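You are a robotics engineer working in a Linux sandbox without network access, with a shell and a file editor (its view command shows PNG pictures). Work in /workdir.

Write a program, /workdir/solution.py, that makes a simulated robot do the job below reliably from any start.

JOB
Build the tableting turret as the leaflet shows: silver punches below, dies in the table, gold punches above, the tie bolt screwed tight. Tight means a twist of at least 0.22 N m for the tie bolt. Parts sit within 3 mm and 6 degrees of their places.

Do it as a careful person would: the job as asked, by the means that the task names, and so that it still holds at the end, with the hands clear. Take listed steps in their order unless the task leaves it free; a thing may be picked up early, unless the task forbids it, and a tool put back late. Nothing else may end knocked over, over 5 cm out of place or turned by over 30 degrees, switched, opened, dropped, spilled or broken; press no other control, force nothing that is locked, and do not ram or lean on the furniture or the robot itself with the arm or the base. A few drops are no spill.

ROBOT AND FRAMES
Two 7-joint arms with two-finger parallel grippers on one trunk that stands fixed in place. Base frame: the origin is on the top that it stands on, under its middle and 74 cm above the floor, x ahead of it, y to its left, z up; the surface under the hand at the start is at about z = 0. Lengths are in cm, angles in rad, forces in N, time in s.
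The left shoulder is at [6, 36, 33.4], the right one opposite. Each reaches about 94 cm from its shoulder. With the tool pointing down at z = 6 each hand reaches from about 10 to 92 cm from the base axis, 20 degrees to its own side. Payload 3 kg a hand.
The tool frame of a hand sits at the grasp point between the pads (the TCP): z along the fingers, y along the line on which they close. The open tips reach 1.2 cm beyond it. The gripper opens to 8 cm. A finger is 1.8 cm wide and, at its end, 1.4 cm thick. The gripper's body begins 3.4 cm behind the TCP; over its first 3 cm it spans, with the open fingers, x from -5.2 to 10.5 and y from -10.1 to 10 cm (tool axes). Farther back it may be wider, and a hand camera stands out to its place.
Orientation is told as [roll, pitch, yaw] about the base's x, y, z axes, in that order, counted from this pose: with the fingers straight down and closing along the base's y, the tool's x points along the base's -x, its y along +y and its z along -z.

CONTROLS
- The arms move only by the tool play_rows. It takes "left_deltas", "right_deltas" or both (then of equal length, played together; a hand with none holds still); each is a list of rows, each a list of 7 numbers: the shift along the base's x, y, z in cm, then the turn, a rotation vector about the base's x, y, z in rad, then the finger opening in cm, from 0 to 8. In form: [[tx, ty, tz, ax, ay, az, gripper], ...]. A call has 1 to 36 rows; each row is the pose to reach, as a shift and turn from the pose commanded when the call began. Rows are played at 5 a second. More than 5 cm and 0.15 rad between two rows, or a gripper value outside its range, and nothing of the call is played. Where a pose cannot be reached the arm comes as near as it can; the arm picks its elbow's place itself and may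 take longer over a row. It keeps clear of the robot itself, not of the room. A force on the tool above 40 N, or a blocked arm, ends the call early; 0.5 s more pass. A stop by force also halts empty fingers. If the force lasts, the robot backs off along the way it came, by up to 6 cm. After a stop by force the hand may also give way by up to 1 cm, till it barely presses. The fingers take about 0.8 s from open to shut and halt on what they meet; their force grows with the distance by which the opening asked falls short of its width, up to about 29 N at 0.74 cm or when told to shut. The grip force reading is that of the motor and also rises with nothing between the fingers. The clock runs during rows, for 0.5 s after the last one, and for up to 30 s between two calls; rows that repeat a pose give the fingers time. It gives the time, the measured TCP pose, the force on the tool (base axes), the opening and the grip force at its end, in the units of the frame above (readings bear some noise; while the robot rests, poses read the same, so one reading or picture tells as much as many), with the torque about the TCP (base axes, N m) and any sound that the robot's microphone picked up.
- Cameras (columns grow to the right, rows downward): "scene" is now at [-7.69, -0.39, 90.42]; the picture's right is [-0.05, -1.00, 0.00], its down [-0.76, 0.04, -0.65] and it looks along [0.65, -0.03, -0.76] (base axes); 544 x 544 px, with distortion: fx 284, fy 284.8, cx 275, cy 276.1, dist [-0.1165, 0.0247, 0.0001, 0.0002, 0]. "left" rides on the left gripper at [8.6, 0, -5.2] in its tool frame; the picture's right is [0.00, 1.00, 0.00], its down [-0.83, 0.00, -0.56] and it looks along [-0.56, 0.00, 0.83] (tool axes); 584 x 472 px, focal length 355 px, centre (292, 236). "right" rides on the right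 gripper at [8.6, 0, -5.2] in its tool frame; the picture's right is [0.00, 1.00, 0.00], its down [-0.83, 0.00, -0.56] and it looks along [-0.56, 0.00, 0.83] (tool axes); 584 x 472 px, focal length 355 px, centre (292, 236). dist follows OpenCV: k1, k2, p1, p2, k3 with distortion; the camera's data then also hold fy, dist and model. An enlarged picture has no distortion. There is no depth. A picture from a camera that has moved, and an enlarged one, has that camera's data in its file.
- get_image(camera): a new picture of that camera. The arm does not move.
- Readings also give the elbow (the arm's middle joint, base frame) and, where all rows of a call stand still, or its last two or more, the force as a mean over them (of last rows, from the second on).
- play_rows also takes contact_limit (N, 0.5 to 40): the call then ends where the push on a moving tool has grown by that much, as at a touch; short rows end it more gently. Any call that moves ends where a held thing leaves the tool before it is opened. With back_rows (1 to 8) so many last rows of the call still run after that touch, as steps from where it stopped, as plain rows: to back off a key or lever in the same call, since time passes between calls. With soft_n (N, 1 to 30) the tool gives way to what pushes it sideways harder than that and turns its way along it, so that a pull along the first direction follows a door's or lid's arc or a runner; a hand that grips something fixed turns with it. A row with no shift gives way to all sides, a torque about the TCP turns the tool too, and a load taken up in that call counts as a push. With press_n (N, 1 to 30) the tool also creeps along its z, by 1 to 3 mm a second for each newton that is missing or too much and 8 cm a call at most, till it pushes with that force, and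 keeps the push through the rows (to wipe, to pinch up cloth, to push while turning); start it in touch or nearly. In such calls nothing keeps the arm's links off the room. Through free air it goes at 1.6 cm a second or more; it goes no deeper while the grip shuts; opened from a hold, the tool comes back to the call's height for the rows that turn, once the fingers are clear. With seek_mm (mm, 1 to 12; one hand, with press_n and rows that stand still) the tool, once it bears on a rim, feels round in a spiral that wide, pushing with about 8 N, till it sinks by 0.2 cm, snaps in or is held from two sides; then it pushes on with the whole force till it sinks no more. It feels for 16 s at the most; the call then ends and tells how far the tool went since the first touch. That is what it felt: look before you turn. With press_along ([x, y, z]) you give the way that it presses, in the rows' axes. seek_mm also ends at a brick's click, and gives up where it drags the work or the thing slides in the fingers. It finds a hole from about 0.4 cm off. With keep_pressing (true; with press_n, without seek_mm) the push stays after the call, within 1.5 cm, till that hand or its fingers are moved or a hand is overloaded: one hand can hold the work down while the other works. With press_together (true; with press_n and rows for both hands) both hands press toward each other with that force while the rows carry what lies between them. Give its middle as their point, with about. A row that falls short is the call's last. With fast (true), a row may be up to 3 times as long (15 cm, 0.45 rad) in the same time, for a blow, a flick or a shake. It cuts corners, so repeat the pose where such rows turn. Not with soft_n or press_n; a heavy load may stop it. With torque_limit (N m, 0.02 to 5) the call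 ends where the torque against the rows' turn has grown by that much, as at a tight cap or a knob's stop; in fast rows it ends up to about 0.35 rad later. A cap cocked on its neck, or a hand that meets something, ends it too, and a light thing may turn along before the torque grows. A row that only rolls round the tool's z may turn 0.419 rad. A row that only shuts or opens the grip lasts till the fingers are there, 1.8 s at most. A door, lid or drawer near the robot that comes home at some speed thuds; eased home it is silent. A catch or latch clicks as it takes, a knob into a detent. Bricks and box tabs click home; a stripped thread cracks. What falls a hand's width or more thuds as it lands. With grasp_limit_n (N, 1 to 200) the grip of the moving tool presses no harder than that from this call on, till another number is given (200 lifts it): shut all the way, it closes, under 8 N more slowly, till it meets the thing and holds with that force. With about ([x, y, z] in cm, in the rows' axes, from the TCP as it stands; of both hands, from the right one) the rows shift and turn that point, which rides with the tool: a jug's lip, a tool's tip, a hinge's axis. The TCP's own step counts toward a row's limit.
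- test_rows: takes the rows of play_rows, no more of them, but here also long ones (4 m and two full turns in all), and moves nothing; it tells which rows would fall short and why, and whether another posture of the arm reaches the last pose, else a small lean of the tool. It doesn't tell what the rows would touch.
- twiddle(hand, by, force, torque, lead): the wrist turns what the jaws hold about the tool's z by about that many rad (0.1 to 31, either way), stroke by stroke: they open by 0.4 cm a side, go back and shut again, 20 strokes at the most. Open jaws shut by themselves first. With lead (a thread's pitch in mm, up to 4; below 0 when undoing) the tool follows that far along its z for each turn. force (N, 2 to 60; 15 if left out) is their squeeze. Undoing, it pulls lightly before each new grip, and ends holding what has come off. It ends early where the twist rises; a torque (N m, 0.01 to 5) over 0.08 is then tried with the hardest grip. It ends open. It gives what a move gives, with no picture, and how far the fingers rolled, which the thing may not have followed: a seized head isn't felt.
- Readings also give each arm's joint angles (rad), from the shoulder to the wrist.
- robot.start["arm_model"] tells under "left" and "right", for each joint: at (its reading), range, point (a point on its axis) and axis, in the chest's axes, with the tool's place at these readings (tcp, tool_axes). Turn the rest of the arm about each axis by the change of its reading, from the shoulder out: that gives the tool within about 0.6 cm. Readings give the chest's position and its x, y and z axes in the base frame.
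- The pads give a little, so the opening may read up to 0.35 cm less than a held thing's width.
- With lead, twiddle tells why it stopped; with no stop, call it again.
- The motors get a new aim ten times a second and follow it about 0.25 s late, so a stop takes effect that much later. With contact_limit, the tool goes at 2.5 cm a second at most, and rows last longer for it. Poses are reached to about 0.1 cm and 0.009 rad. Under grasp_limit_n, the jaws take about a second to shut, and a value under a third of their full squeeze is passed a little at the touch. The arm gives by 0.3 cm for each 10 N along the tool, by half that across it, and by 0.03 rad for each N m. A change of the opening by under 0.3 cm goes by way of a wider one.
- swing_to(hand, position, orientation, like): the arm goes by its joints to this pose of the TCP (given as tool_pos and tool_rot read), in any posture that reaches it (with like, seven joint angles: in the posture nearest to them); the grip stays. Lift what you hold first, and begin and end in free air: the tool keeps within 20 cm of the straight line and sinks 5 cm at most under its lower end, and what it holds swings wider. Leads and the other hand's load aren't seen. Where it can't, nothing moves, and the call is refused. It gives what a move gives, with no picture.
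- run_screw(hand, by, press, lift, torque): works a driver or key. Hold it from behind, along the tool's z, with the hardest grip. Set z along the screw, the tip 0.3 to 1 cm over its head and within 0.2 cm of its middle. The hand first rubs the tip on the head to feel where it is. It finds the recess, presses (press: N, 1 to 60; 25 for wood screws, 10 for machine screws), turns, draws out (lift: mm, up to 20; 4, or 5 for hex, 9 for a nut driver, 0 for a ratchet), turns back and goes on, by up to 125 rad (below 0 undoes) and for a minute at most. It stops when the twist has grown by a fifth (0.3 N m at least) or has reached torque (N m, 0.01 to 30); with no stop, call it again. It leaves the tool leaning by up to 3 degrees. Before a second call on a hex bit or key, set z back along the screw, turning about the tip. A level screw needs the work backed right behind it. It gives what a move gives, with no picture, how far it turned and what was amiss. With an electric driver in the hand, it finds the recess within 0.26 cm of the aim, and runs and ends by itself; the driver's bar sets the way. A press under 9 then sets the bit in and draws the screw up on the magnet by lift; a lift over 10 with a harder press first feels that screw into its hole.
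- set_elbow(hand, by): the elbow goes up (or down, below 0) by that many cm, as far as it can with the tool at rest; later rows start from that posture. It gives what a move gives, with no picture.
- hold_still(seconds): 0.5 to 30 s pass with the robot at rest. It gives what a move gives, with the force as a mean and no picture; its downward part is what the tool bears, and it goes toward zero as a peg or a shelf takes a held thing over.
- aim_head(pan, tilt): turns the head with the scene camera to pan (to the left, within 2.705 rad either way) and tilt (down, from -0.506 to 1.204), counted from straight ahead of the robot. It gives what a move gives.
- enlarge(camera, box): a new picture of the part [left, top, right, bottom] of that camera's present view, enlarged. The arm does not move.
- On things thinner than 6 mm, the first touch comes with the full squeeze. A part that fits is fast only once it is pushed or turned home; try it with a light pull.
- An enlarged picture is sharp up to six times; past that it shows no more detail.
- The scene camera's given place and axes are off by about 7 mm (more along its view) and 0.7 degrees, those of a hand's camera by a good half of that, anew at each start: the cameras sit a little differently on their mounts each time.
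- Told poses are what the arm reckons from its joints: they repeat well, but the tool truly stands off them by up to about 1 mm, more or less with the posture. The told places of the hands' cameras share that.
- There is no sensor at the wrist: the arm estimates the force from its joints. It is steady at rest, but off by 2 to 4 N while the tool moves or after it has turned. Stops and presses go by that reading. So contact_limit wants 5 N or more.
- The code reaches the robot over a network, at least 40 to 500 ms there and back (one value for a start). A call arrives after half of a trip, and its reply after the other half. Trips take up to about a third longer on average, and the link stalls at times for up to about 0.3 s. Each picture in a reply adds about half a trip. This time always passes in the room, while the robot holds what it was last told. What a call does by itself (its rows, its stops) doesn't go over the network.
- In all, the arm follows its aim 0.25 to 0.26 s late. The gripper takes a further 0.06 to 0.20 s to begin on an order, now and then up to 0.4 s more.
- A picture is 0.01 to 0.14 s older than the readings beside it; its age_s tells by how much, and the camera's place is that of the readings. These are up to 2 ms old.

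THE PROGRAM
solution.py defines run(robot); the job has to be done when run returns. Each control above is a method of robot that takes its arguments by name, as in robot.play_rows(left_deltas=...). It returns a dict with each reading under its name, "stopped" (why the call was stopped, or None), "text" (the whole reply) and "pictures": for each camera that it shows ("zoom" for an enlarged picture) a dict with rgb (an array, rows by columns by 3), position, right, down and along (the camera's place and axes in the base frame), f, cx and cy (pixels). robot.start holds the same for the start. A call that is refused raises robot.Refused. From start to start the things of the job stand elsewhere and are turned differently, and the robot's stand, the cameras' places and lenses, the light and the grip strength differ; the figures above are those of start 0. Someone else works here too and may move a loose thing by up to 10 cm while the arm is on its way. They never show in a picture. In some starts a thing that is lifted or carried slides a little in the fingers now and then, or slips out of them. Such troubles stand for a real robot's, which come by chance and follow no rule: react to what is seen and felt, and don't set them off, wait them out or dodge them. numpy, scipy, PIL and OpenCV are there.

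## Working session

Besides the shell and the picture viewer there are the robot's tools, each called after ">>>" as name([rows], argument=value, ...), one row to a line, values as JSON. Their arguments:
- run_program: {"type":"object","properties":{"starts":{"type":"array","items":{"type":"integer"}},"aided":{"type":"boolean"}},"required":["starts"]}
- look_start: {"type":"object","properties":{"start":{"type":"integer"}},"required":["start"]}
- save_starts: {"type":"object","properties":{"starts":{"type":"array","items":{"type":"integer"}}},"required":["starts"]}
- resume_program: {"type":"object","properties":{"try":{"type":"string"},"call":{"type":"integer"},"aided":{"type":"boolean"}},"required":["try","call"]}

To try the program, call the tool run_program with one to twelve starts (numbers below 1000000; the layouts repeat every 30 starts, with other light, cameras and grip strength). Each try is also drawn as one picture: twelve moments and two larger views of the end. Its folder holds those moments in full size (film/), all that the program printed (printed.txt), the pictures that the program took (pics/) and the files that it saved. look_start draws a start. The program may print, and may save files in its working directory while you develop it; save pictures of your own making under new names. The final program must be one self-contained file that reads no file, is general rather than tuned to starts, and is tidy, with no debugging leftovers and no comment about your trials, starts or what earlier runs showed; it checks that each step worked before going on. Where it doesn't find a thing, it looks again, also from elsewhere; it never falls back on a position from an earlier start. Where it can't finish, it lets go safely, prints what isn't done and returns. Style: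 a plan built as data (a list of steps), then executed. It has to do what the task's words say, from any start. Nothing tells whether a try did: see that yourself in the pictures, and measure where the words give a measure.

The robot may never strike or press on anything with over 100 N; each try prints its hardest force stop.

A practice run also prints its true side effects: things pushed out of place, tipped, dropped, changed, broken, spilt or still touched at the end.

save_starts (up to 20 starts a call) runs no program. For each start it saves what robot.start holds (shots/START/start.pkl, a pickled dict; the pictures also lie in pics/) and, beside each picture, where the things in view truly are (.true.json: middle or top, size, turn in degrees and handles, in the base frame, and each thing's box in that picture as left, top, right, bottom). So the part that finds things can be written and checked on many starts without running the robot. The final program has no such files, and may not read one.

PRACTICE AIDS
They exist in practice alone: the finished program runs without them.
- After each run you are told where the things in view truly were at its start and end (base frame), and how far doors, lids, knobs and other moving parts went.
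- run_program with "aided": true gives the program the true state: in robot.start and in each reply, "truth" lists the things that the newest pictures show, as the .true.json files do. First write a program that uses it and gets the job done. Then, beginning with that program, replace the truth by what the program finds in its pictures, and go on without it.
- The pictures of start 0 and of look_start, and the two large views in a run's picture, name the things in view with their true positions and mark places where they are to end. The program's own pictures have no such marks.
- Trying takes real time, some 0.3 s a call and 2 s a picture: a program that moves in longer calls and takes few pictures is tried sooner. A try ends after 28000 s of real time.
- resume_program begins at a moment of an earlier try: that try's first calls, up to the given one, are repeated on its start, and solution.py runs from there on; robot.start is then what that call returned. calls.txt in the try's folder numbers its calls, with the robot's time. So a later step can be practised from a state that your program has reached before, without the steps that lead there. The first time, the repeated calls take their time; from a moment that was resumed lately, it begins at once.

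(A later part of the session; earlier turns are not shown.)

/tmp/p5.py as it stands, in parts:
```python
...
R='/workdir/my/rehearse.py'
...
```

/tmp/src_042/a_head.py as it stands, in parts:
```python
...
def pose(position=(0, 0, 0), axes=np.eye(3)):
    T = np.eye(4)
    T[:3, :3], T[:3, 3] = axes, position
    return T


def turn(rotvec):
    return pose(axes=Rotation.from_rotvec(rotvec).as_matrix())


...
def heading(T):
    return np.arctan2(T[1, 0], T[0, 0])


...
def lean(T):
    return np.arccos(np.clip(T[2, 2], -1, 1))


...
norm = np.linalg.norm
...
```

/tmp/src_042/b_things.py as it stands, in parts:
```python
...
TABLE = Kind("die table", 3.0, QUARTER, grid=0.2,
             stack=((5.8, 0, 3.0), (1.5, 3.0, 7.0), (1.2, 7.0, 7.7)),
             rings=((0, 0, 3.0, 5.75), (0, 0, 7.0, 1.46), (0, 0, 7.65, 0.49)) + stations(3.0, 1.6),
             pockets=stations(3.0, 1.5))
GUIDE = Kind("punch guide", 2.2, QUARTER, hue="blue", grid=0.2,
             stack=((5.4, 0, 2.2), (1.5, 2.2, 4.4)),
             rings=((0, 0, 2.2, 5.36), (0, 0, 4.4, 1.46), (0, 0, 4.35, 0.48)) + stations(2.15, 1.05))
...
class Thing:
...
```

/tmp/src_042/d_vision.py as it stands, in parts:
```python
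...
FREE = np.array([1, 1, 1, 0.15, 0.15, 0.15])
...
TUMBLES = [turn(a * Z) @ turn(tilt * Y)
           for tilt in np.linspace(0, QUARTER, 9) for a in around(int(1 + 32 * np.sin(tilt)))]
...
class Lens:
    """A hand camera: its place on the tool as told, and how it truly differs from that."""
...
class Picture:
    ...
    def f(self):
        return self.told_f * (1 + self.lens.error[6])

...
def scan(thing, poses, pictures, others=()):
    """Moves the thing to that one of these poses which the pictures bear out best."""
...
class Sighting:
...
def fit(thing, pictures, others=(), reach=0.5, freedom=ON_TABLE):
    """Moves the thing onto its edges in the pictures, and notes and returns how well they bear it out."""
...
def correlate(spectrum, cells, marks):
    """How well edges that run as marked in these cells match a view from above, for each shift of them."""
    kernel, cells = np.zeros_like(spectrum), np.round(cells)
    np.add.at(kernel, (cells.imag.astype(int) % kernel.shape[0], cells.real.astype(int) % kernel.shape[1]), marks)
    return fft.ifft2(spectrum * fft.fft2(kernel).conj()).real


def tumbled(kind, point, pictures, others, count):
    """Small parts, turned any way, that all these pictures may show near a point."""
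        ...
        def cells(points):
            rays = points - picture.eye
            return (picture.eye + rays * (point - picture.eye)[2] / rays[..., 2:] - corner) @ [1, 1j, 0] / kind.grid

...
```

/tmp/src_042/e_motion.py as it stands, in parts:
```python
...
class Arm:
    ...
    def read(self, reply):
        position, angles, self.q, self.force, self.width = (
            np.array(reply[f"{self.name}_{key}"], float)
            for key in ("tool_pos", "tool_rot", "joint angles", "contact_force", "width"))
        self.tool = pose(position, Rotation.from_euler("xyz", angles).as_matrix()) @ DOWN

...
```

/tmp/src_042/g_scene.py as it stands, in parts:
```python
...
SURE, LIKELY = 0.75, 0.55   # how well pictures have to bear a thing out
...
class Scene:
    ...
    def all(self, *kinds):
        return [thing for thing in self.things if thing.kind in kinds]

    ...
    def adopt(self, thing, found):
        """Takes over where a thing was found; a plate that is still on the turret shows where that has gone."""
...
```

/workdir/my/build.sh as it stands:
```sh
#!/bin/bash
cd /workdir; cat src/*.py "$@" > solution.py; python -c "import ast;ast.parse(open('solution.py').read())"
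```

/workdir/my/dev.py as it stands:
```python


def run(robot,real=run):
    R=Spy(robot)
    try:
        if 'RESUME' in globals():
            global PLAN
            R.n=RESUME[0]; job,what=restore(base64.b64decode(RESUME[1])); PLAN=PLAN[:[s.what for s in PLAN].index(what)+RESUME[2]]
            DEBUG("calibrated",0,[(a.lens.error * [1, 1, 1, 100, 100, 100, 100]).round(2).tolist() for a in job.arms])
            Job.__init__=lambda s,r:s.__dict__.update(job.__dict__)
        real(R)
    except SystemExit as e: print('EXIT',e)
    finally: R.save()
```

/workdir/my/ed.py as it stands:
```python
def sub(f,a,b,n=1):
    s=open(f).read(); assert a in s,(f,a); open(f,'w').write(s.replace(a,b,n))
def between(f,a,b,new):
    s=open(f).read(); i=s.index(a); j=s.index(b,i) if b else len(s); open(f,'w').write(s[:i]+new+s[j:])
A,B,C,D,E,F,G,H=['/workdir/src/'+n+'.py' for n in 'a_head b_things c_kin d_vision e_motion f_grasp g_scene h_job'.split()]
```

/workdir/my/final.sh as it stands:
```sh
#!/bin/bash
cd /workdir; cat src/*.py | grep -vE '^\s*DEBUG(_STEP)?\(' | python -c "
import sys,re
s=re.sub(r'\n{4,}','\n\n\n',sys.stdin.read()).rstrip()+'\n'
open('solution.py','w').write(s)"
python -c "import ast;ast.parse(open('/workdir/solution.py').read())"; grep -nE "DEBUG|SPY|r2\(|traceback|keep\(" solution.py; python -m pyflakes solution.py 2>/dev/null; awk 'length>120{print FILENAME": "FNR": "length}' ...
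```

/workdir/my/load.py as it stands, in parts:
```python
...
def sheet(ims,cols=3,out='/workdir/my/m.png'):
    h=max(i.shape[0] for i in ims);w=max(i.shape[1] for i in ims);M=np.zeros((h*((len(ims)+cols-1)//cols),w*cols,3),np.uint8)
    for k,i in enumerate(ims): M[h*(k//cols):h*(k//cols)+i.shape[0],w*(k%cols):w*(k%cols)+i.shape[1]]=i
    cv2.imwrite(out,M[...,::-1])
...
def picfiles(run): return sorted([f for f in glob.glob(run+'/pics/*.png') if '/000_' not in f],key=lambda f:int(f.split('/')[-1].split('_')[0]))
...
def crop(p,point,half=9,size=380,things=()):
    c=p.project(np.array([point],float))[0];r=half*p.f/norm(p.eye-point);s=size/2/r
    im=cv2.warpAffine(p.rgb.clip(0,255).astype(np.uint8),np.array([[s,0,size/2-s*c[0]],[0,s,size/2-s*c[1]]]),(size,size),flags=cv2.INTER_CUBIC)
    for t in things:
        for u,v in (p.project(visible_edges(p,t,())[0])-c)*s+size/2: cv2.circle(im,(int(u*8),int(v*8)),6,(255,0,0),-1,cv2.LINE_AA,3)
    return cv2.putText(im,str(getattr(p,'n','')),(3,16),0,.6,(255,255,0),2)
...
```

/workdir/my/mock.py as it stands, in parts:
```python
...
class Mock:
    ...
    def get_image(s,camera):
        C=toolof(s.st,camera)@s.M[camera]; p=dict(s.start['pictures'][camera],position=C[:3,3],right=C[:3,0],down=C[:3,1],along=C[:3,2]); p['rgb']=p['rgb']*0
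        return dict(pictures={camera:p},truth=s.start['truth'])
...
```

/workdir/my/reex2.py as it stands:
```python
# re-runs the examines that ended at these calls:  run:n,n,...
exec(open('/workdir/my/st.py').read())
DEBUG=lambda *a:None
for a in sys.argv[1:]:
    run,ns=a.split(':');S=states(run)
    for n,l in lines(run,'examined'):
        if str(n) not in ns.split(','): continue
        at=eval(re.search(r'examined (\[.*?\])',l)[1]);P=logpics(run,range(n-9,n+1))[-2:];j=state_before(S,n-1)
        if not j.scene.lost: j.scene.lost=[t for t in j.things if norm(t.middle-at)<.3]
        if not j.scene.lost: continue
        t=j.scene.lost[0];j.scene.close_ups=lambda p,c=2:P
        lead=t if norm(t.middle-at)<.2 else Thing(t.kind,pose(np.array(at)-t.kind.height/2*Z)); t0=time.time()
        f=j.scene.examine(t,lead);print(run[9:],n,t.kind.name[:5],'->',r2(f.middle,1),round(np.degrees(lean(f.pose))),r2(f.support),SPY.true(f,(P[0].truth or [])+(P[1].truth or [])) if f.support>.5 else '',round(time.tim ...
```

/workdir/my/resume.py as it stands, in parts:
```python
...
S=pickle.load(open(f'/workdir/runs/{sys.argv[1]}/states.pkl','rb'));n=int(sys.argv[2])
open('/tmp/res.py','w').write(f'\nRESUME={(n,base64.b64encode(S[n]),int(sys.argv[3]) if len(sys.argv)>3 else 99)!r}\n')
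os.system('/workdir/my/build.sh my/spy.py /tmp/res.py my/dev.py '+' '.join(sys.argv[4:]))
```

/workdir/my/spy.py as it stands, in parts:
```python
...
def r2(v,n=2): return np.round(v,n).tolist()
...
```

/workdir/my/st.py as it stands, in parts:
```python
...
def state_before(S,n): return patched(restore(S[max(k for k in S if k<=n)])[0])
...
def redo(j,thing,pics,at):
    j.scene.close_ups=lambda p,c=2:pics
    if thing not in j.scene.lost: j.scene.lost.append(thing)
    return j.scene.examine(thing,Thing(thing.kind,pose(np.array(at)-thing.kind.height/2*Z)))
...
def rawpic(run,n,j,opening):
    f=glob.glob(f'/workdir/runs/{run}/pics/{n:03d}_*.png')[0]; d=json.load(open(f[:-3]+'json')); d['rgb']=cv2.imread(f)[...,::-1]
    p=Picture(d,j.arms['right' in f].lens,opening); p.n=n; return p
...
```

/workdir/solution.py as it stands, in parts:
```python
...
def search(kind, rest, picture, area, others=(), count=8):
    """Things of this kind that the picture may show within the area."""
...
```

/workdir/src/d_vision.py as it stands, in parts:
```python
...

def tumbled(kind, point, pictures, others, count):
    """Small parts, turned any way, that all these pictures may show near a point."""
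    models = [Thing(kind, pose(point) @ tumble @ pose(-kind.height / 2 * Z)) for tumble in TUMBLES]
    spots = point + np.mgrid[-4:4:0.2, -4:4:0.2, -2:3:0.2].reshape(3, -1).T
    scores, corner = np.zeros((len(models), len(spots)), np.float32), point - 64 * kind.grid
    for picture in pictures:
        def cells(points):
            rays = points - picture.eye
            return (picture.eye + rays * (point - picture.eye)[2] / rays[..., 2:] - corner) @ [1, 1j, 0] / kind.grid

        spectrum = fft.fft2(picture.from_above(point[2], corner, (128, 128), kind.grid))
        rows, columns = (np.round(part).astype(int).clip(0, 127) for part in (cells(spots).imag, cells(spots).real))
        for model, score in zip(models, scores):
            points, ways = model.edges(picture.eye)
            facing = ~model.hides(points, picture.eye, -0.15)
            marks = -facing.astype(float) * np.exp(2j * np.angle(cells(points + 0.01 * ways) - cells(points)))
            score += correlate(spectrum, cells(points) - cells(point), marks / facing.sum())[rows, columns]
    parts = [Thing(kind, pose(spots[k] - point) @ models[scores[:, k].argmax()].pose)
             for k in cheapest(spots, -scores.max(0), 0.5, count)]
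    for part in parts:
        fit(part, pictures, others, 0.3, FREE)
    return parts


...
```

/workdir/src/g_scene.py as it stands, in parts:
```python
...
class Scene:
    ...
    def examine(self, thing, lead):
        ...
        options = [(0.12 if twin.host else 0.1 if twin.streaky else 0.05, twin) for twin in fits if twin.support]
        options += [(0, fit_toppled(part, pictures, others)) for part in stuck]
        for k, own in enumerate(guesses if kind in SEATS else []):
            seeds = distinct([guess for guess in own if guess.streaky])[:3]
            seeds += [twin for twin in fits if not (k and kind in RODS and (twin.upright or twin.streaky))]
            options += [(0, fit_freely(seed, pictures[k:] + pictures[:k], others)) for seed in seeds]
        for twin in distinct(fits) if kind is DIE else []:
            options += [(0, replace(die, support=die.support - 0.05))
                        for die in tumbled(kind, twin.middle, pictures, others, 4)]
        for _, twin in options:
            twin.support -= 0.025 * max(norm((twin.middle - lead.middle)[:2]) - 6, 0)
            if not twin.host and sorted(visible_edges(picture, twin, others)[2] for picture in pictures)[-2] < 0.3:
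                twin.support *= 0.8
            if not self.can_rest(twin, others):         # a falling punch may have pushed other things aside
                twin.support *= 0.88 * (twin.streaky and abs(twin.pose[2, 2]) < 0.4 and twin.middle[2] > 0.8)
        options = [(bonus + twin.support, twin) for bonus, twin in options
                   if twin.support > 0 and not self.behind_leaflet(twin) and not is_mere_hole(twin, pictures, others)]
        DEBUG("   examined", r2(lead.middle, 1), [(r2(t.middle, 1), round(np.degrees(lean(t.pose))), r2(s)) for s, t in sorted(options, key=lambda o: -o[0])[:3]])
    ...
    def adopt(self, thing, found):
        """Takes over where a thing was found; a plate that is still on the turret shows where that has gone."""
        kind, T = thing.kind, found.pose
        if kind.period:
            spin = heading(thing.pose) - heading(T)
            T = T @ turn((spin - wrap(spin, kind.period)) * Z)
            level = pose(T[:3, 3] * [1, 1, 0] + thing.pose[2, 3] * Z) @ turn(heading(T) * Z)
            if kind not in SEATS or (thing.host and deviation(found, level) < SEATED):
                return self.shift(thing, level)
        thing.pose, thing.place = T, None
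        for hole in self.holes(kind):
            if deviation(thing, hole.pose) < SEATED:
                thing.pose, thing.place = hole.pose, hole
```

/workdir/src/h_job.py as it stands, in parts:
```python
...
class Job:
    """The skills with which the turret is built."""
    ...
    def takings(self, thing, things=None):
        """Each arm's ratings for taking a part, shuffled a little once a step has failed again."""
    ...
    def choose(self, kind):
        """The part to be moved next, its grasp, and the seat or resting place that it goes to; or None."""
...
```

```bash
cd /workdir; export OMP_NUM_THREADS=1 OPENBLAS_NUM_THREADS=1; python - <<'E'
exec(open('my/ed.py').read())
between(D,"def tumbled(","    scores, corner = np.zeros((len(models)",'''def tumbled(kind, point, reach, pictures, others, count):
    """Dies or plates, tipped any way, that all these pictures may show within this reach (x, y, z) of a point."""
    axial = replace(kind, rings=tuple(ring for ring in kind.rings if not any(ring[:2])))
    models = [Thing(axial, pose(point) @ tumble @ pose(-kind.height / 2 * Z)) for tumble in TUMBLES]
    spots = point + np.mgrid[[slice(-far, far, 0.2) for far in reach]].reshape(3, -1).T
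''')
sub(D,'''        fit(part, pictures, others, 0.3, FREE)
    return parts''','''        if kind.period:
            scan(part, part.pose @ [turn(angle * Z) for angle in np.arange(0, kind.period, 0.03)], pictures, others)
            fit(part, pictures, others, 0.7, FREE)
        fit(part, pictures, others, 0.3, FREE)
    return parts''')
sub(G,'''                        for die in tumbled(kind, twin.middle, pictures, others, 4)]
''','''                        for die in tumbled(kind, twin.middle + 0.4 * Z, (4, 4, 2.5), pictures, others, 4)]
        if kind in (TABLE, GUIDE) and all(twin.support < SURE for _, twin in options):
            for point in lead.middle * [1, 1, 0] + np.arange(kind.height / 2 + 0.7, 24, 1.5)[:, None] * Z:
                options += [(0, plate) for plate in tumbled(kind, point, (7, 7, 0.9), pictures, others, 2)]
''')
E
cat > my/t32.py <<'E'
exec(open('/workdir/my/st.py').read())
DEBUG=lambda *a:print(*a)
S=pickle.load(open('/workdir/my/s105.pkl','rb'))
j=state_before(S,185); t=j.scene.lost[0]
ns=[int(f.split('/')[-1][:3]) for f in picfiles('/workdir/runs/042_start105')]; close=[]
for n in ns:
    if n<220: continue
    d=json.load(open(glob.glob(f'/workdir/runs/042_start105/pics/{n}_*.json')[0])); at=np.array(d['position'])+26*np.array(d['along'])
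    if norm(at[:2]-[79.6,-14.7])<9 and at[2]<8: close.append((n,at))
print([(n,r2(a,0)) for n,a in close])
ims=[]
for (a,at),(b,_) in list(zip(close[::2],close[1::2]))[:3]:
    P=[rawpic('042_start105',n,j,4.4) for n in (a,b)]; t0=time.time(); f=redo(j,t,P,at)
    print(a,b,r2(f.middle),r2(np.degrees(lean(f.pose))),r2(np.degrees(heading(f.pose))%90),r2(f.support),round(time.time()-t0),flush=True)
    ims+=[crop(p,f.middle,10,380,[f]) for p in P]
sheet(ims,4)
E
python my/t32.py; cat /tmp/mg0.txt
```

```text
[(220, [80.0, -17.0, 3.0]), (222, [80.0, -18.0, 3.0]), (277, [79.0, -18.0, 4.0]), (279, [80.0, -17.0, 4.0]), (328, [79.0, -17.0, 4.0]), (330, [80.0, -17.0, 4.0]), (373, [79.0, -18.0, 4.0]), (375, [80.0, -17.0, 4.0]), (418, [79.0, -17.0, 4.0]), (420, [79.0, -17.0, 4.0]), (468, [79.0, -17.0, 4.0]), (470, [80.0, -17.0, 4.0])]
   examined [79.7, -16.7, 3.3] [([79.6, -14.7, 5.7], 20, 0.98), ([79.6, -14.7, 5.7], 20, 0.98), ([79.6, -14.7, 5.7], 20, 0.98)]
220 222 [79.62, -14.69, 5.67] 20.28 84.04 0.98 12
   examined [79.1, -17.5, 3.6] [([79.6, -14.6, 5.7], 20, 0.99), ([79.6, -14.6, 5.7], 20, 0.99), ([79.6, -14.6, 5.7], 20, 0.99)]
277 279 [79.63, -14.58, 5.68] 20.33 87.57 0.99 13
   examined [79.1, -17.4, 3.6] [([79.6, -14.5, 5.6], 20, 0.99), ([79.6, -14.5, 5.6], 20, 0.99), ([79.6, -14.5, 5.6], 20, 0.99)]
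328 330 [79.65, -14.55, 5.65] 20.3 87.57 0.99 15<string>:856: RuntimeWarning: invalid value encountered in divide
```

View /workdir/my/m.png

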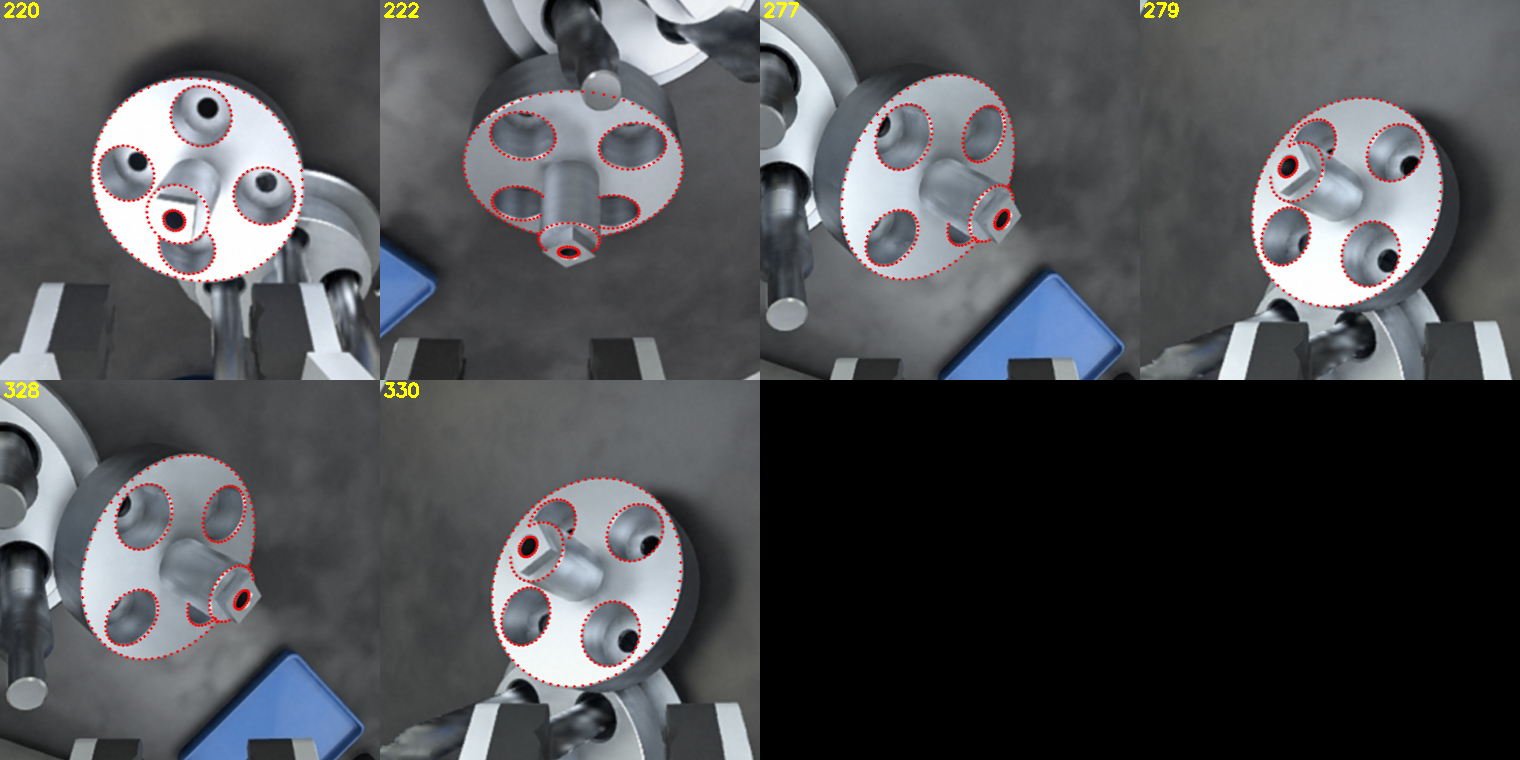

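```bash
cd /workdir; export OMP_NUM_THREADS=1 OPENBLAS_NUM_THREADS=1; python - <<'E'
exec(open('my/ed.py').read())
sub(D,'''            marks = -facing.astype(float) * np.exp(2j * np.angle(cells(points + 0.01 * ways) - cells(points)))
            score += correlate(spectrum, cells(points) - cells(point), marks / facing.sum())[rows, columns]
''','''            weights = facing / max(facing.sum(), len(facing) / 3)
            marks = -weights * np.exp(2j * np.angle(cells(points + 0.01 * ways) - cells(points)))
            score += correlate(spectrum, cells(points) - cells(point), marks)[rows, columns]
''')
sub(G,'''            for point in lead.middle * [1, 1, 0] + np.arange(kind.height / 2 + 0.7, 24, 1.5)[:, None] * Z:
                options += [(0, plate) for plate in tumbled(kind, point, (7, 7, 0.9), pictures, others, 2)]
''','''            options += [(0, plate) for rise in np.arange(-1, 9, 1.5)
                        for plate in tumbled(kind, lead.middle + rise * Z, (7, 7, 0.9), pictures, others, 2)]
''')
E
cat >> my/t32.py <<'E'
j.scene.adopt(t,f); j.scene.lost=[]
print(fin(j.takings(t)))
c=j.choose(TABLE); print(c and (c[1].arm.name,r2(c[1].cost),round(180-np.degrees(lean(c[1].hold.tool))),r2(c[2].pose[:3,3])))
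E
python my/t32.py; cat /tmp/mg0.txt; pgrep -f margins
```

```text
[(220, [80.0, -17.0, 3.0]), (222, [80.0, -18.0, 3.0]), (277, [79.0, -18.0, 4.0]), (279, [80.0, -17.0, 4.0]), (328, [79.0, -17.0, 4.0]), (330, [80.0, -17.0, 4.0]), (373, [79.0, -18.0, 4.0]), (375, [80.0, -17.0, 4.0]), (418, [79.0, -17.0, 4.0]), (420, [79.0, -17.0, 4.0]), (468, [79.0, -17.0, 4.0]), (470, [80.0, -17.0, 4.0])]
   examined [79.7, -16.7, 3.3] [([79.6, -14.7, 5.7], 20, 0.98), ([79.6, -14.7, 5.7], 20, 0.98), ([79.6, -14.7, 5.7], 20, 0.98)]
220 222 [79.62, -14.69, 5.67] 20.27 87.56 0.98 7
   examined [79.1, -17.5, 3.6] [([79.6, -14.6, 5.7], 20, 0.99), ([79.6, -14.6, 5.7], 20, 0.99), ([79.6, -14.6, 5.7], 20, 0.99)]
277 279 [79.63, -14.58, 5.68] 20.33 87.57 0.99 8
   examined [79.1, -17.4, 3.6] [([79.6, -14.5, 5.6], 20, 0.99), ([79.6, -14.5, 5.6], 20, 0.99), ([79.6, -14.5, 5.6], 20, 0.99)]
328 330 [79.65, -14.55, 5.65] 20.3 87.57 0.99 8
{'l': {}, 'r': {0: 20, 1: 11, 2: 9, 3: 6, 4: 7, 5: 6, 6: 4, 7: 10, 8: 8, 9: 7, 10: 4}}
('right', 1.4, 15, [73.5, -5.2, 12.44])
15238
```

```bash
cd /workdir; cp my/s105.pkl /tmp/s105.pkl; python - <<'E'
import pickle,base64,os
S=pickle.load(open('/tmp/s105.pkl','rb'))
open('/tmp/res.py','w').write(f'\nRESUME={(185,base64.b64encode(S[185]),2)!r}\n')
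d=open('my/dev.py').read().replace('            Job.__init__=','''            for a in job.arms:
                a.read(R.start); a.aim=a.tool; a.opening=min(float(a.width),8.0); e=a.lens.error
                a.lens=Lens(R.get_image(camera=a.name)["pictures"][a.name],a.tool); a.lens.error=e
            Job.__init__=''')
open('/tmp/dev2.py','w').write(d)
os.system('my/build.sh my/spy.py /tmp/res.py /tmp/dev2.py')
E
cat /tmp/mg0.txt
```

```text
       site [0.0, 0.0, 0.0] 0.0 [] 4.36
       site [-3.0, 0.0, 0.0] 6.0 [] 4.63
       site [-1.0, -3.0, 0.0] 6.16 [] 4.6
       site [-1.0, 3.0, 0.0] 6.16 [] 0.6
       site [-4.0, -3.0, 0.0] 8.0 [] 6.56
       site [0.0, -6.0, 0.0] 9.0 [] 8.03
       site [-3.0, 5.5, 0.0] 9.26 [] 0.99
       site [-3.0, -6.0, 0.0] 9.71 [] 6.45
       site [-7.0, -2.0, 0.0] 10.28 [] 8.18
17  [15.2, -5.9]  [-1.0, 3.0]  lower 0.4/108  die t 0.1/285  ring  1.3/6  punch 0.1/286  tie b 0.1/404  upper 0.3/95  175
```

>>> resume_program(try="042_start105", call=185, aided=true)

```text
start 105: the program ran to its end; ended at 634 s after 33 calls; force stops 0; side effects: none; picture: runs/043_start105/film.png
truly, at the start (base frame, cm): turret base middle [78.3, -3.2, 6.6], turned 94.0 degrees; die table middle [79.8, -19.2, 3.9], turned 83.0 degrees; punch guide middle [78.8, 15.8, 2.2], turned 167.0 degrees; lower punch middle [62.2, -33.3, 7.5], turned 98.0 degrees; ring die middle [51.5, -37.6, 1.1], turned 69.0 degrees; upper punch middle [54.6, 6.9, 7.5], turned 69.0 degrees; lower punch middle [61.4, -27.8, 7.5], turned 98.0 degrees; ring die middle [61.8, -50.0, 1.1], turned -151.0 degrees; upper punch middle [56.6, 12.0, 7.5], turned 69.0 degrees; lower punch middle [60.7, -22.4, 7.5], turned 98.0 degrees; ring die middle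 [78.0, -47.7, 1.1], turned -57.0 degrees; upper punch middle [58.5, 17.1, 7.5], turned 69.0 degrees; lower punch middle [59.9, -16.9, 7.5], turned 98.0 degrees; ring die middle [52.1, -28.1, 1.1], turned 3.0 degrees; upper punch middle [60.5, 22.3, 7.5], turned 69.0 degrees; tie bolt middle [60.4, -5.2, 1.2], turned -49.0 degrees
truly, at the end (base frame, cm): turret base middle [73.5, -5.2, 6.6], turned 92.0 degrees; die table middle [73.5, -5.2, 16.3], turned 92.0 degrees; punch guide middle [78.8, 15.8, 2.2], turned 167.0 degrees; lower punch middle [69.7, -5.3, 7.9], turned 139.0 degrees; ring die middle [51.5, -37.6, 1.1], turned 69.0 degrees; upper punch middle [54.6, 6.9, 7.5], turned 69.0 degrees; lower punch middle [73.7, -9.0, 7.9], turned 169.0 degrees; ring die middle [61.8, -50.0, 1.1], turned -151.0 degrees; upper punch middle [56.6, 12.0, 7.5], turned 69.0 degrees; ring die middle [78.0, -47.7, 1.1], turned -57.0 degrees; upper punch middle [58.5, 17.1, 7.5], turned 69.0 degrees; lower punch middle [73.4, -1.4, 7.9], turned 149.0 degrees; ring die middle [52.1, -28.1, 1.1], turned 3.0 degrees; upper punch middle [60.5, 22.3, 7.5], turned 69.0 degrees; tie bolt middle [60.4, -5.2, 1.2], turned -49.0 degrees
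The turret is built.
```

```bash
cd /workdir; cat /tmp/mg0.txt; cut -c1-200 runs/043_start105/debug.txt
```

```text
       site [0.0, 0.0, 0.0] 0.0 [] 4.36
       site [-3.0, 0.0, 0.0] 6.0 [] 4.63
       site [-1.0, -3.0, 0.0] 6.16 [] 4.6
       site [-1.0, 3.0, 0.0] 6.16 [] 0.6
       site [-4.0, -3.0, 0.0] 8.0 [] 6.56
       site [0.0, -6.0, 0.0] 9.0 [] 8.03
       site [-3.0, 5.5, 0.0] 9.26 [] 0.99
       site [-3.0, -6.0, 0.0] 9.71 [] 6.45
       site [-7.0, -2.0, 0.0] 10.28 [] 8.18
17  [15.2, -5.9]  [-1.0, 3.0]  lower 0.4/108  die t 0.1/285  ring  1.3/6  punch 0.1/286  tie b 0.1/404  upper 0.3/95  175
       site [0.0, 0.0, 0.0] 0.0 ['ring die'] 0.1
       site [-3.0, 0.0, 0.0] 6.0 ['ring die'] 0.52
       site [0.0, -3.0, 0.0] 6.0 [] 0.18
       site [0.0, 3.0, 0.0] 6.0 ['ring die'] 0.05
       site [3.0, 0.0, 0.0] 6.0 [] 0.0
14  [22.0, -1.0]  [3.0, 0.0]  lower 0.2/155  die t 0.0/395  ring  0.6/56  punch 0.1/414  tie b 0.1/580  upper 0.2/163  83
       site [0.0, 0.0, 0.0] 0.0 ['tie bolt'] 0.0
       site [-3.0, 0.0, 0.0] 6.0 ['tie bolt'] 0.0
       site [0.0, -3.0, 0.0] 6.0 ['tie bolt'] 0.0
       site [0.0, 3.0, 0.0] 6.0 ['tie bolt'] 0.0
       site [3.0, 0.0, 0.0] 6.0 ['tie bolt'] 0.0
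       site [-3.0, -3.0, 0.0] 7.24 ['tie bolt'] 0.0
       site [-3.0, 3.0, 0.0] 7.24 ['tie bolt'] 0.0
10  [24.8, -7.4]  [0.0, 0.0]  lower 0.1/161  die t 0.0/414  ring  0.6/36  punch 0.1/415  tie b 0.1/590  upper 0.1/170  127
       site [0.0, 0.0, 0.0] 0.0 ['tie bolt'] 0.0
       site [-3.0, 0.0, 0.0] 6.0 ['tie bolt'] 0.0
       site [0.0, -3.0, 0.0] 6.0 ['tie bolt'] 0.0
       site [0.5, 3.0, 0.0] 6.04 ['tie bolt'] 0.0
       site [-3.0, -3.0, 0.0] 7.24 ['tie bolt'] 0.0
       site [3.5, 2.5, 0.0] 7.3 ['tie bolt'] 0.0
26  [26.2, 1.8]  [0.0, 0.0]  lower 0.2/187  die t 0.0/451  ring  0.6/63  punch 0.1/454  tie b 0.1/627  upper 0.2/177  124
       site [0.0, 0.0, 0.0] 0.0 [] 0.0
1  [25.5, 3.0]  [0.0, 0.0]  lower 0.2/176  die t 0.0/436  ring  0.6/60  punch 0.1/447  tie b 0.1/620  upper 0.2/177  18
       site [0.0, 0.0, 0.0] 0.0 [] 0.0
13  [26.0, -2.9]  [0.0, 0.0]  lower 0.2/186  die t 0.0/445  ring  0.6/63  punch 0.1/458  tie b 0.1/633  upper 0.2/178  17
       site [0.0, 0.0, 0.0] 0.0 [] 0.0
19  [25.9, 4.8]  [0.0, 0.0]  lower 0.2/173  die t 0.0/434  ring  0.6/57  punch 0.1/446  tie b 0.1/635  upper 0.1/172  18
       site [0.0, 0.0, 0.0] 0.0 [] 0.0
24  [24.7, 2.8]  [0.0, 0.0]  lower 0.2/168  die t 0.0/435  ring  0.6/59  punch 0.1/442  tie b 0.1/605  upper 0.2/172  16
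       site [-7.0, 4.0, 0.0] 11.06 [] 2.0
       site [-8.0, 1.0, 0.0] 11.51 [] 2.0
       site [-9.0, -2.0, 0.0] 13.39 [] 1.0
       site [-8.5, 7.0, 0.0] 14.27 [] 2.0
       site [-5.5, 7.0, 0.0] 15.36 [] 2.0
       site [-9.5, -5.5, 0.0] 16.58 [] 0.0
11  [72.4, -0.5]  [-9.5, -5.5]  lower 0.1/123  die t 0.1/320  ring  0.7/20  punch 0.1/313  tie b 0.1/424  upper 0.1/74  75
       site [-5.5, 3.0, 0.0] 9.28 [] 1.0
       site [-6.0, -3.0, 0.0] 9.72 [] 0.0
0  [72.0, -2.5]  [-6.0, -3.0]  lower 0.1/127  die t 0.1/328  ring  0.6/20  punch 0.1/319  tie b 0.1/425  upper 0.1/75  21
[185 557s cpu1] calibrated 0 [[0.29, -0.34, -0.45, 0.3, -0.58, 0.45, -0.14], [0.3, -0.3, -0.78, -0.26, -0.32, 0.22, -0.21]]
[187 557s cpu1] STEP free the hands 
[187 557s cpu1] STEP find the parts 
[191 565s cpu8]    examined [79.5, -17.0, 3.8] [([79.6, -14.7, 5.6], 20, 0.98), ([79.6, -14.7, 5.6], 20, 0.98), ([79.6, -14.7, 5.6], 20, 0.98)]
[191 565s cpu8]    found die table [79.63, -14.68, 5.64] lean 20.17 False ('off', [0.03, 0.02, 0.04], 'tilt', 21, 'yaw', np.float64(3.5))
[191 565s cpu8] STEP bring the turret base within reach 
[191 565s cpu8] STEP lay out the parts within reach 
[191 565s cpu18] STEP fit lower punch 1 of 4 
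[191 565s cpu18] STEP fit lower punch 2 of 4 
[191 565s cpu18] STEP fit lower punch 3 of 4 
[191 565s cpu18] STEP fit lower punch 4 of 4 
[191 565s cpu18] STEP check the lower punches 
[196 591s cpu19]    host 0.7 0.97 moved [0.11, -0.0, -0.0] ('off', [0.11, -0.0, -0.03], 'tilt', 0, 'yaw', np.float64(-0.1))
[196 591s cpu19]    rest lower punch 0.95 moved [0.02, 0.06, -0.01] ('off', [0.01, -0.08, -0.03], 'tilt', 0)
[196 591s cpu19]    rest lower punch 0.92 moved [0.0, 0.0, -0.0] ('off', [0.08, -0.01, -0.03], 'tilt', 0)
[196 591s cpu19]    rest lower punch 0.9 moved [0.03, 0.03, 0.0] ('off', [0.03, -0.0, -0.03], 'tilt', 0)
[196 591s cpu20]    rest lower punch 0.92 moved [0.01, 0.01, -0.02] ('off', [0.11, -0.03, -0.03], 'tilt', 0)
[196 591s cpu20] STEP fit the die table 
[196 591s cpu20] take die table [79.6, -14.7, 5.6] right cost 0.72 w 3.0 tilt 15
[198 595s cpu20]    seen 0.99 moved [0.01, 0.03, 0.0] ('off', [0.04, 0.04, 0.04], 'tilt', 21, 'yaw', np.float64(3.8))
[201 601s cpu21]    shut 2.96 err [0.01, -0.0, -0.04] F [-0.6, -0.4, -1.3]
[202 602s cpu21]    put [73.6, -5.2, 12.4] cost 0.24
[206 608s cpu21]    host 0.22 0.44 moved [-0.0, 0.04, -0.0] ('off', [0.1, 0.04, -0.03], 'tilt', 0, 'yaw', np.float64(-0.2))
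[206 608s cpu22]    held ('off', [0.07, 0.05, -0.06], 'tilt', 1, 'yaw', np.float64(-0.1)) grip 0.13 0.97 -0.01 w 2.96
[209 616s cpu22]    lowered; left -0.01 err [-0.04, 0.04] F [-0.7, 0.3, -4.6]
[212 620s cpu22]    host 1.0 0.94 moved [-0.04, 0.04, 0.0] ('off', [0.07, 0.03, -0.01], 'tilt', 0, 'yaw', np.float64(0.2))
[212 620s cpu22]    rest die table 0.94 moved [0.0, -0.0, 0.02] ('off', [0.07, 0.03, -0.01], 'tilt', 0, 'yaw', np.float64(0.2))
[212 620s cpu22] STEP check the die table over the punches 
[216 628s cpu23]    host 1.0 0.97 moved [-0.01, -0.03, -0.0] ('off', [0.06, 0.0, -0.01], 'tilt', 0, 'yaw', np.float64(0.0))
[216 628s cpu23]    rest lower punch 1.0 moved [0.05, -0.0, 0.02] ('off', [-0.04, -0.06, -0.03], 'tilt', 0)
[216 628s cpu23]    rest lower punch 0.99 moved [0.08, -0.04, 0.01] ('off', [0.03, -0.0, -0.03], 'tilt', 0)
[216 628s cpu23]    rest lower punch 1.0 moved [0.04, -0.02, 0.01] ('off', [-0.0, 0.0, -0.03], 'tilt', 0)
[216 628s cpu23]    rest lower punch 1.0 moved [0.02, -0.0, 0.02] ('off', [0.07, -0.03, -0.03], 'tilt', 0)
[216 628s cpu24]    rest die table 0.97 moved [-0.0, -0.0, -0.0] ('off', [0.06, 0.0, -0.01], 'tilt', 0, 'yaw', np.float64(0.0))
[216 628s cpu24] STEP free the hands 
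[216 628s cpu24] STEP take the hands clear 
```

```bash
cd /workdir; export OMP_NUM_THREADS=1 OPENBLAS_NUM_THREADS=1; python - <<'E' > /tmp/diecases.txt
import glob,re,os
out=[]
for f in sorted(glob.glob('runs/03*/debug.txt')+glob.glob('runs/040*/debug.txt')):
    if not os.path.exists(f[:-9]+'log.pkl'): continue
    ns=[l[1:].split()[0] for l in open(f) if 'found ring die' in l and float(re.search(r'lean (\S+)',l)[1])>8]
    if ns: out.append(f.split('/')[1]+':'+','.join(ns[:2]))
print(' '.join(out[:10]))
E
cat /tmp/diecases.txt; timeout 280 python my/reex2.py $(cat /tmp/diecases.txt) 2>&1 | cut -c1-170; my/final.sh; cp solution.py /tmp/solution_044.py; diff /tmp/solution_042.py solution.py
```

```text
031_start50:224 040_start33:175,210 040_start45:177
50 224 ring  -> [74.4, -10.0, 15.4] 95 0.57 ('off', [-3.73, -3.32, 1.06], 'tilt', 0) 12
33 175 ring  -> [76.0, 0.2, 16.0] 24 0.88 ('off', [-0.02, 0.07, -0.03], 'tilt', 154) 10
33 210 ring  -> [75.2, 0.1, 15.8] 16 0.88 ('off', [-0.27, 0.02, -0.16], 'tilt', 143) 11
45 177 ring  -> [73.6, -1.1, 16.0] 36 0.91 ('off', [-0.02, 0.11, 0.02], 'tilt', 37) 12
  2247  14748 117080 solution.py
839,842c839,843
< def tumbled(kind, point, pictures, others, count):
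<     """Small parts, turned any way, that all these pictures may show near a point."""
<     models = [Thing(kind, pose(point) @ tumble @ pose(-kind.height / 2 * Z)) for tumble in TUMBLES]
<     spots = point + np.mgrid[-4:4:0.2, -4:4:0.2, -2:3:0.2].reshape(3, -1).T
---
> def tumbled(kind, point, reach, pictures, others, count):
>     """Dies or plates, tipped any way, that all these pictures may show within this reach (x, y, z) of a point."""
>     axial = replace(kind, rings=tuple(ring for ring in kind.rings if not any(ring[:2])))
>     models = [Thing(axial, pose(point) @ tumble @ pose(-kind.height / 2 * Z)) for tumble in TUMBLES]
>     spots = point + np.mgrid[[slice(-far, far, 0.2) for far in reach]].reshape(3, -1).T
854,855c855,857
<             marks = -facing.astype(float) * np.exp(2j * np.angle(cells(points + 0.01 * ways) - cells(points)))
<             score += correlate(spectrum, cells(points) - cells(point), marks / facing.sum())[rows, columns]
---
>             weights = facing / max(facing.sum(), len(facing) / 3)
>             marks = -weights * np.exp(2j * np.angle(cells(points + 0.01 * ways) - cells(points)))
>             score += correlate(spectrum, cells(points) - cells(point), marks)[rows, columns]
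858a861,863
>         if kind.period:
>             scan(part, part.pose @ [turn(angle * Z) for angle in np.arange(0, kind.period, 0.03)], pictures, others)
>             fit(part, pictures, others, 0.7, FREE)
1711c1716,1719
<                         for die in tumbled(kind, twin.middle, pictures, others, 4)]
---
>                         for die in tumbled(kind, twin.middle + 0.4 * Z, (4, 4, 2.5), pictures, others, 4)]
>         if kind in (TABLE, GUIDE) and all(twin.support < SURE for _, twin in options):
>             options += [(0, plate) for rise in np.arange(-1, 9, 1.5)
>                         for plate in tumbled(kind, lead.middle + rise * Z, (7, 7, 0.9), pictures, others, 2)]
1745a1754
> CRAMPED = 0.8               # a seat that costs more leaves the arm little room to spare
1851c1860
<         """With the base moved so: the parts that no hand could take in their turn, and the seats that want a relay."""
---
>         """With the base moved so: the parts that no hand could take in their turn, and a cost for hard seats."""
1853c1862
<         stranded, remote = [], []
---
>         stranded, hardship = [], 0
1861,1862c1870,1872
<                 if takers and not possible({arm: rate_leaving(arm, HOLDS[kind], seat, things) for arm in takers}):
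<                     remote.append(seat)
---
>                 costs = {arm: rate_leaving(arm, HOLDS[kind], seat, things)[0].min() for arm in self.arms}
>                 wants_relay = bool(takers) and all(np.isinf(costs[arm]) for arm in takers)
>                 hardship += wants_relay + np.clip(min(costs.values()) - CRAMPED, 0, 3)
1864c1874
<         return stranded, remote
---
>         return stranded, hardship
1881,1882c1891,1892
<                 stranded, remote = self.foresee(spots[index] - self.base.pose[:3, 3])
<                 heapq.heappush(queue, (cost + 8 * len(stranded + remote), index, True))
---
>                 stranded, hardship = self.foresee(spots[index] - self.base.pose[:3, 3])
>                 heapq.heappush(queue, (cost + 8 * (len(stranded) + hardship), index, True))
```

```bash
cd /workdir; grep -B2 "found ring die" runs/040_start33/debug.txt runs/031_start50/debug.txt | cut -c1-220
```

```text
runs/040_start33/debug.txt-[171 378s cpu152]    examined [75.6, -0.6, 1.1] [([77.1, -1.9, 16.4], 79, 0.51), ([77.8, -2.6, 16.9], 90, 0.49), ([70.3, -4.7, 16.7], 85, 0.45)]
runs/040_start33/debug.txt-[175 392s cpu162]    examined [75.9, 0.0, 14.3] [([76.0, 0.2, 16.0], 24, 0.88), ([76.0, 0.2, 16.0], 24, 0.88), ([78.6, -5.0, 16.0], 4, 0.73)]
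runs/040_start33/debug.txt:[175 392s cpu162]    found ring die [75.98, 0.17, 15.97] lean 24.17 False ('off', [-0.02, 0.07, -0.03], 'tilt', 154)
--
runs/040_start33/debug.txt-[206 478s cpu195]    examined [78.7, -2.8, 16.5] [([78.9, -5.4, 16.5], 0, 0.64), ([79.0, -5.4, 16.6], 1, 0.6)]
runs/040_start33/debug.txt-[210 492s cpu203]    examined [74.4, -6.2, 16.9] [([75.2, 0.1, 15.9], 16, 0.89), ([75.2, 0.1, 15.8], 13, 0.88), ([75.2, 0.1, 15.8], 13, 0.88)]
runs/040_start33/debug.txt:[210 492s cpu203]    found ring die [75.24, 0.12, 15.87] lean 15.93 False ('off', [-0.26, 0.02, -0.13], 'tilt', 143)
--
runs/031_start50/debug.txt-[218 482s cpu225]    examined [60.1, -15.4, 4.1] [([60.0, -9.0, 3.9], 64, 0.4), ([60.3, -20.7, 4.1], 82, 0.38), ([60.1, -20.7, 4.5], 90, 0.31)]
runs/031_start50/debug.txt-[224 501s cpu237]    examined [71.8, -10.6, 16.6] []
runs/031_start50/debug.txt:[224 501s cpu237]    found ring die [77.97, -30.17, 1.91] lean 90.71 False ('off', [-0.03, 0.13, 0.01], 'tilt', 90)
```

```bash
cd /workdir; my/final.sh; cmp solution.py /tmp/solution_044.py && echo same; ls runs | tail -3
```

```text
  2247  14748 117080 solution.py
same
042_start110
042_start111
043_start105
```

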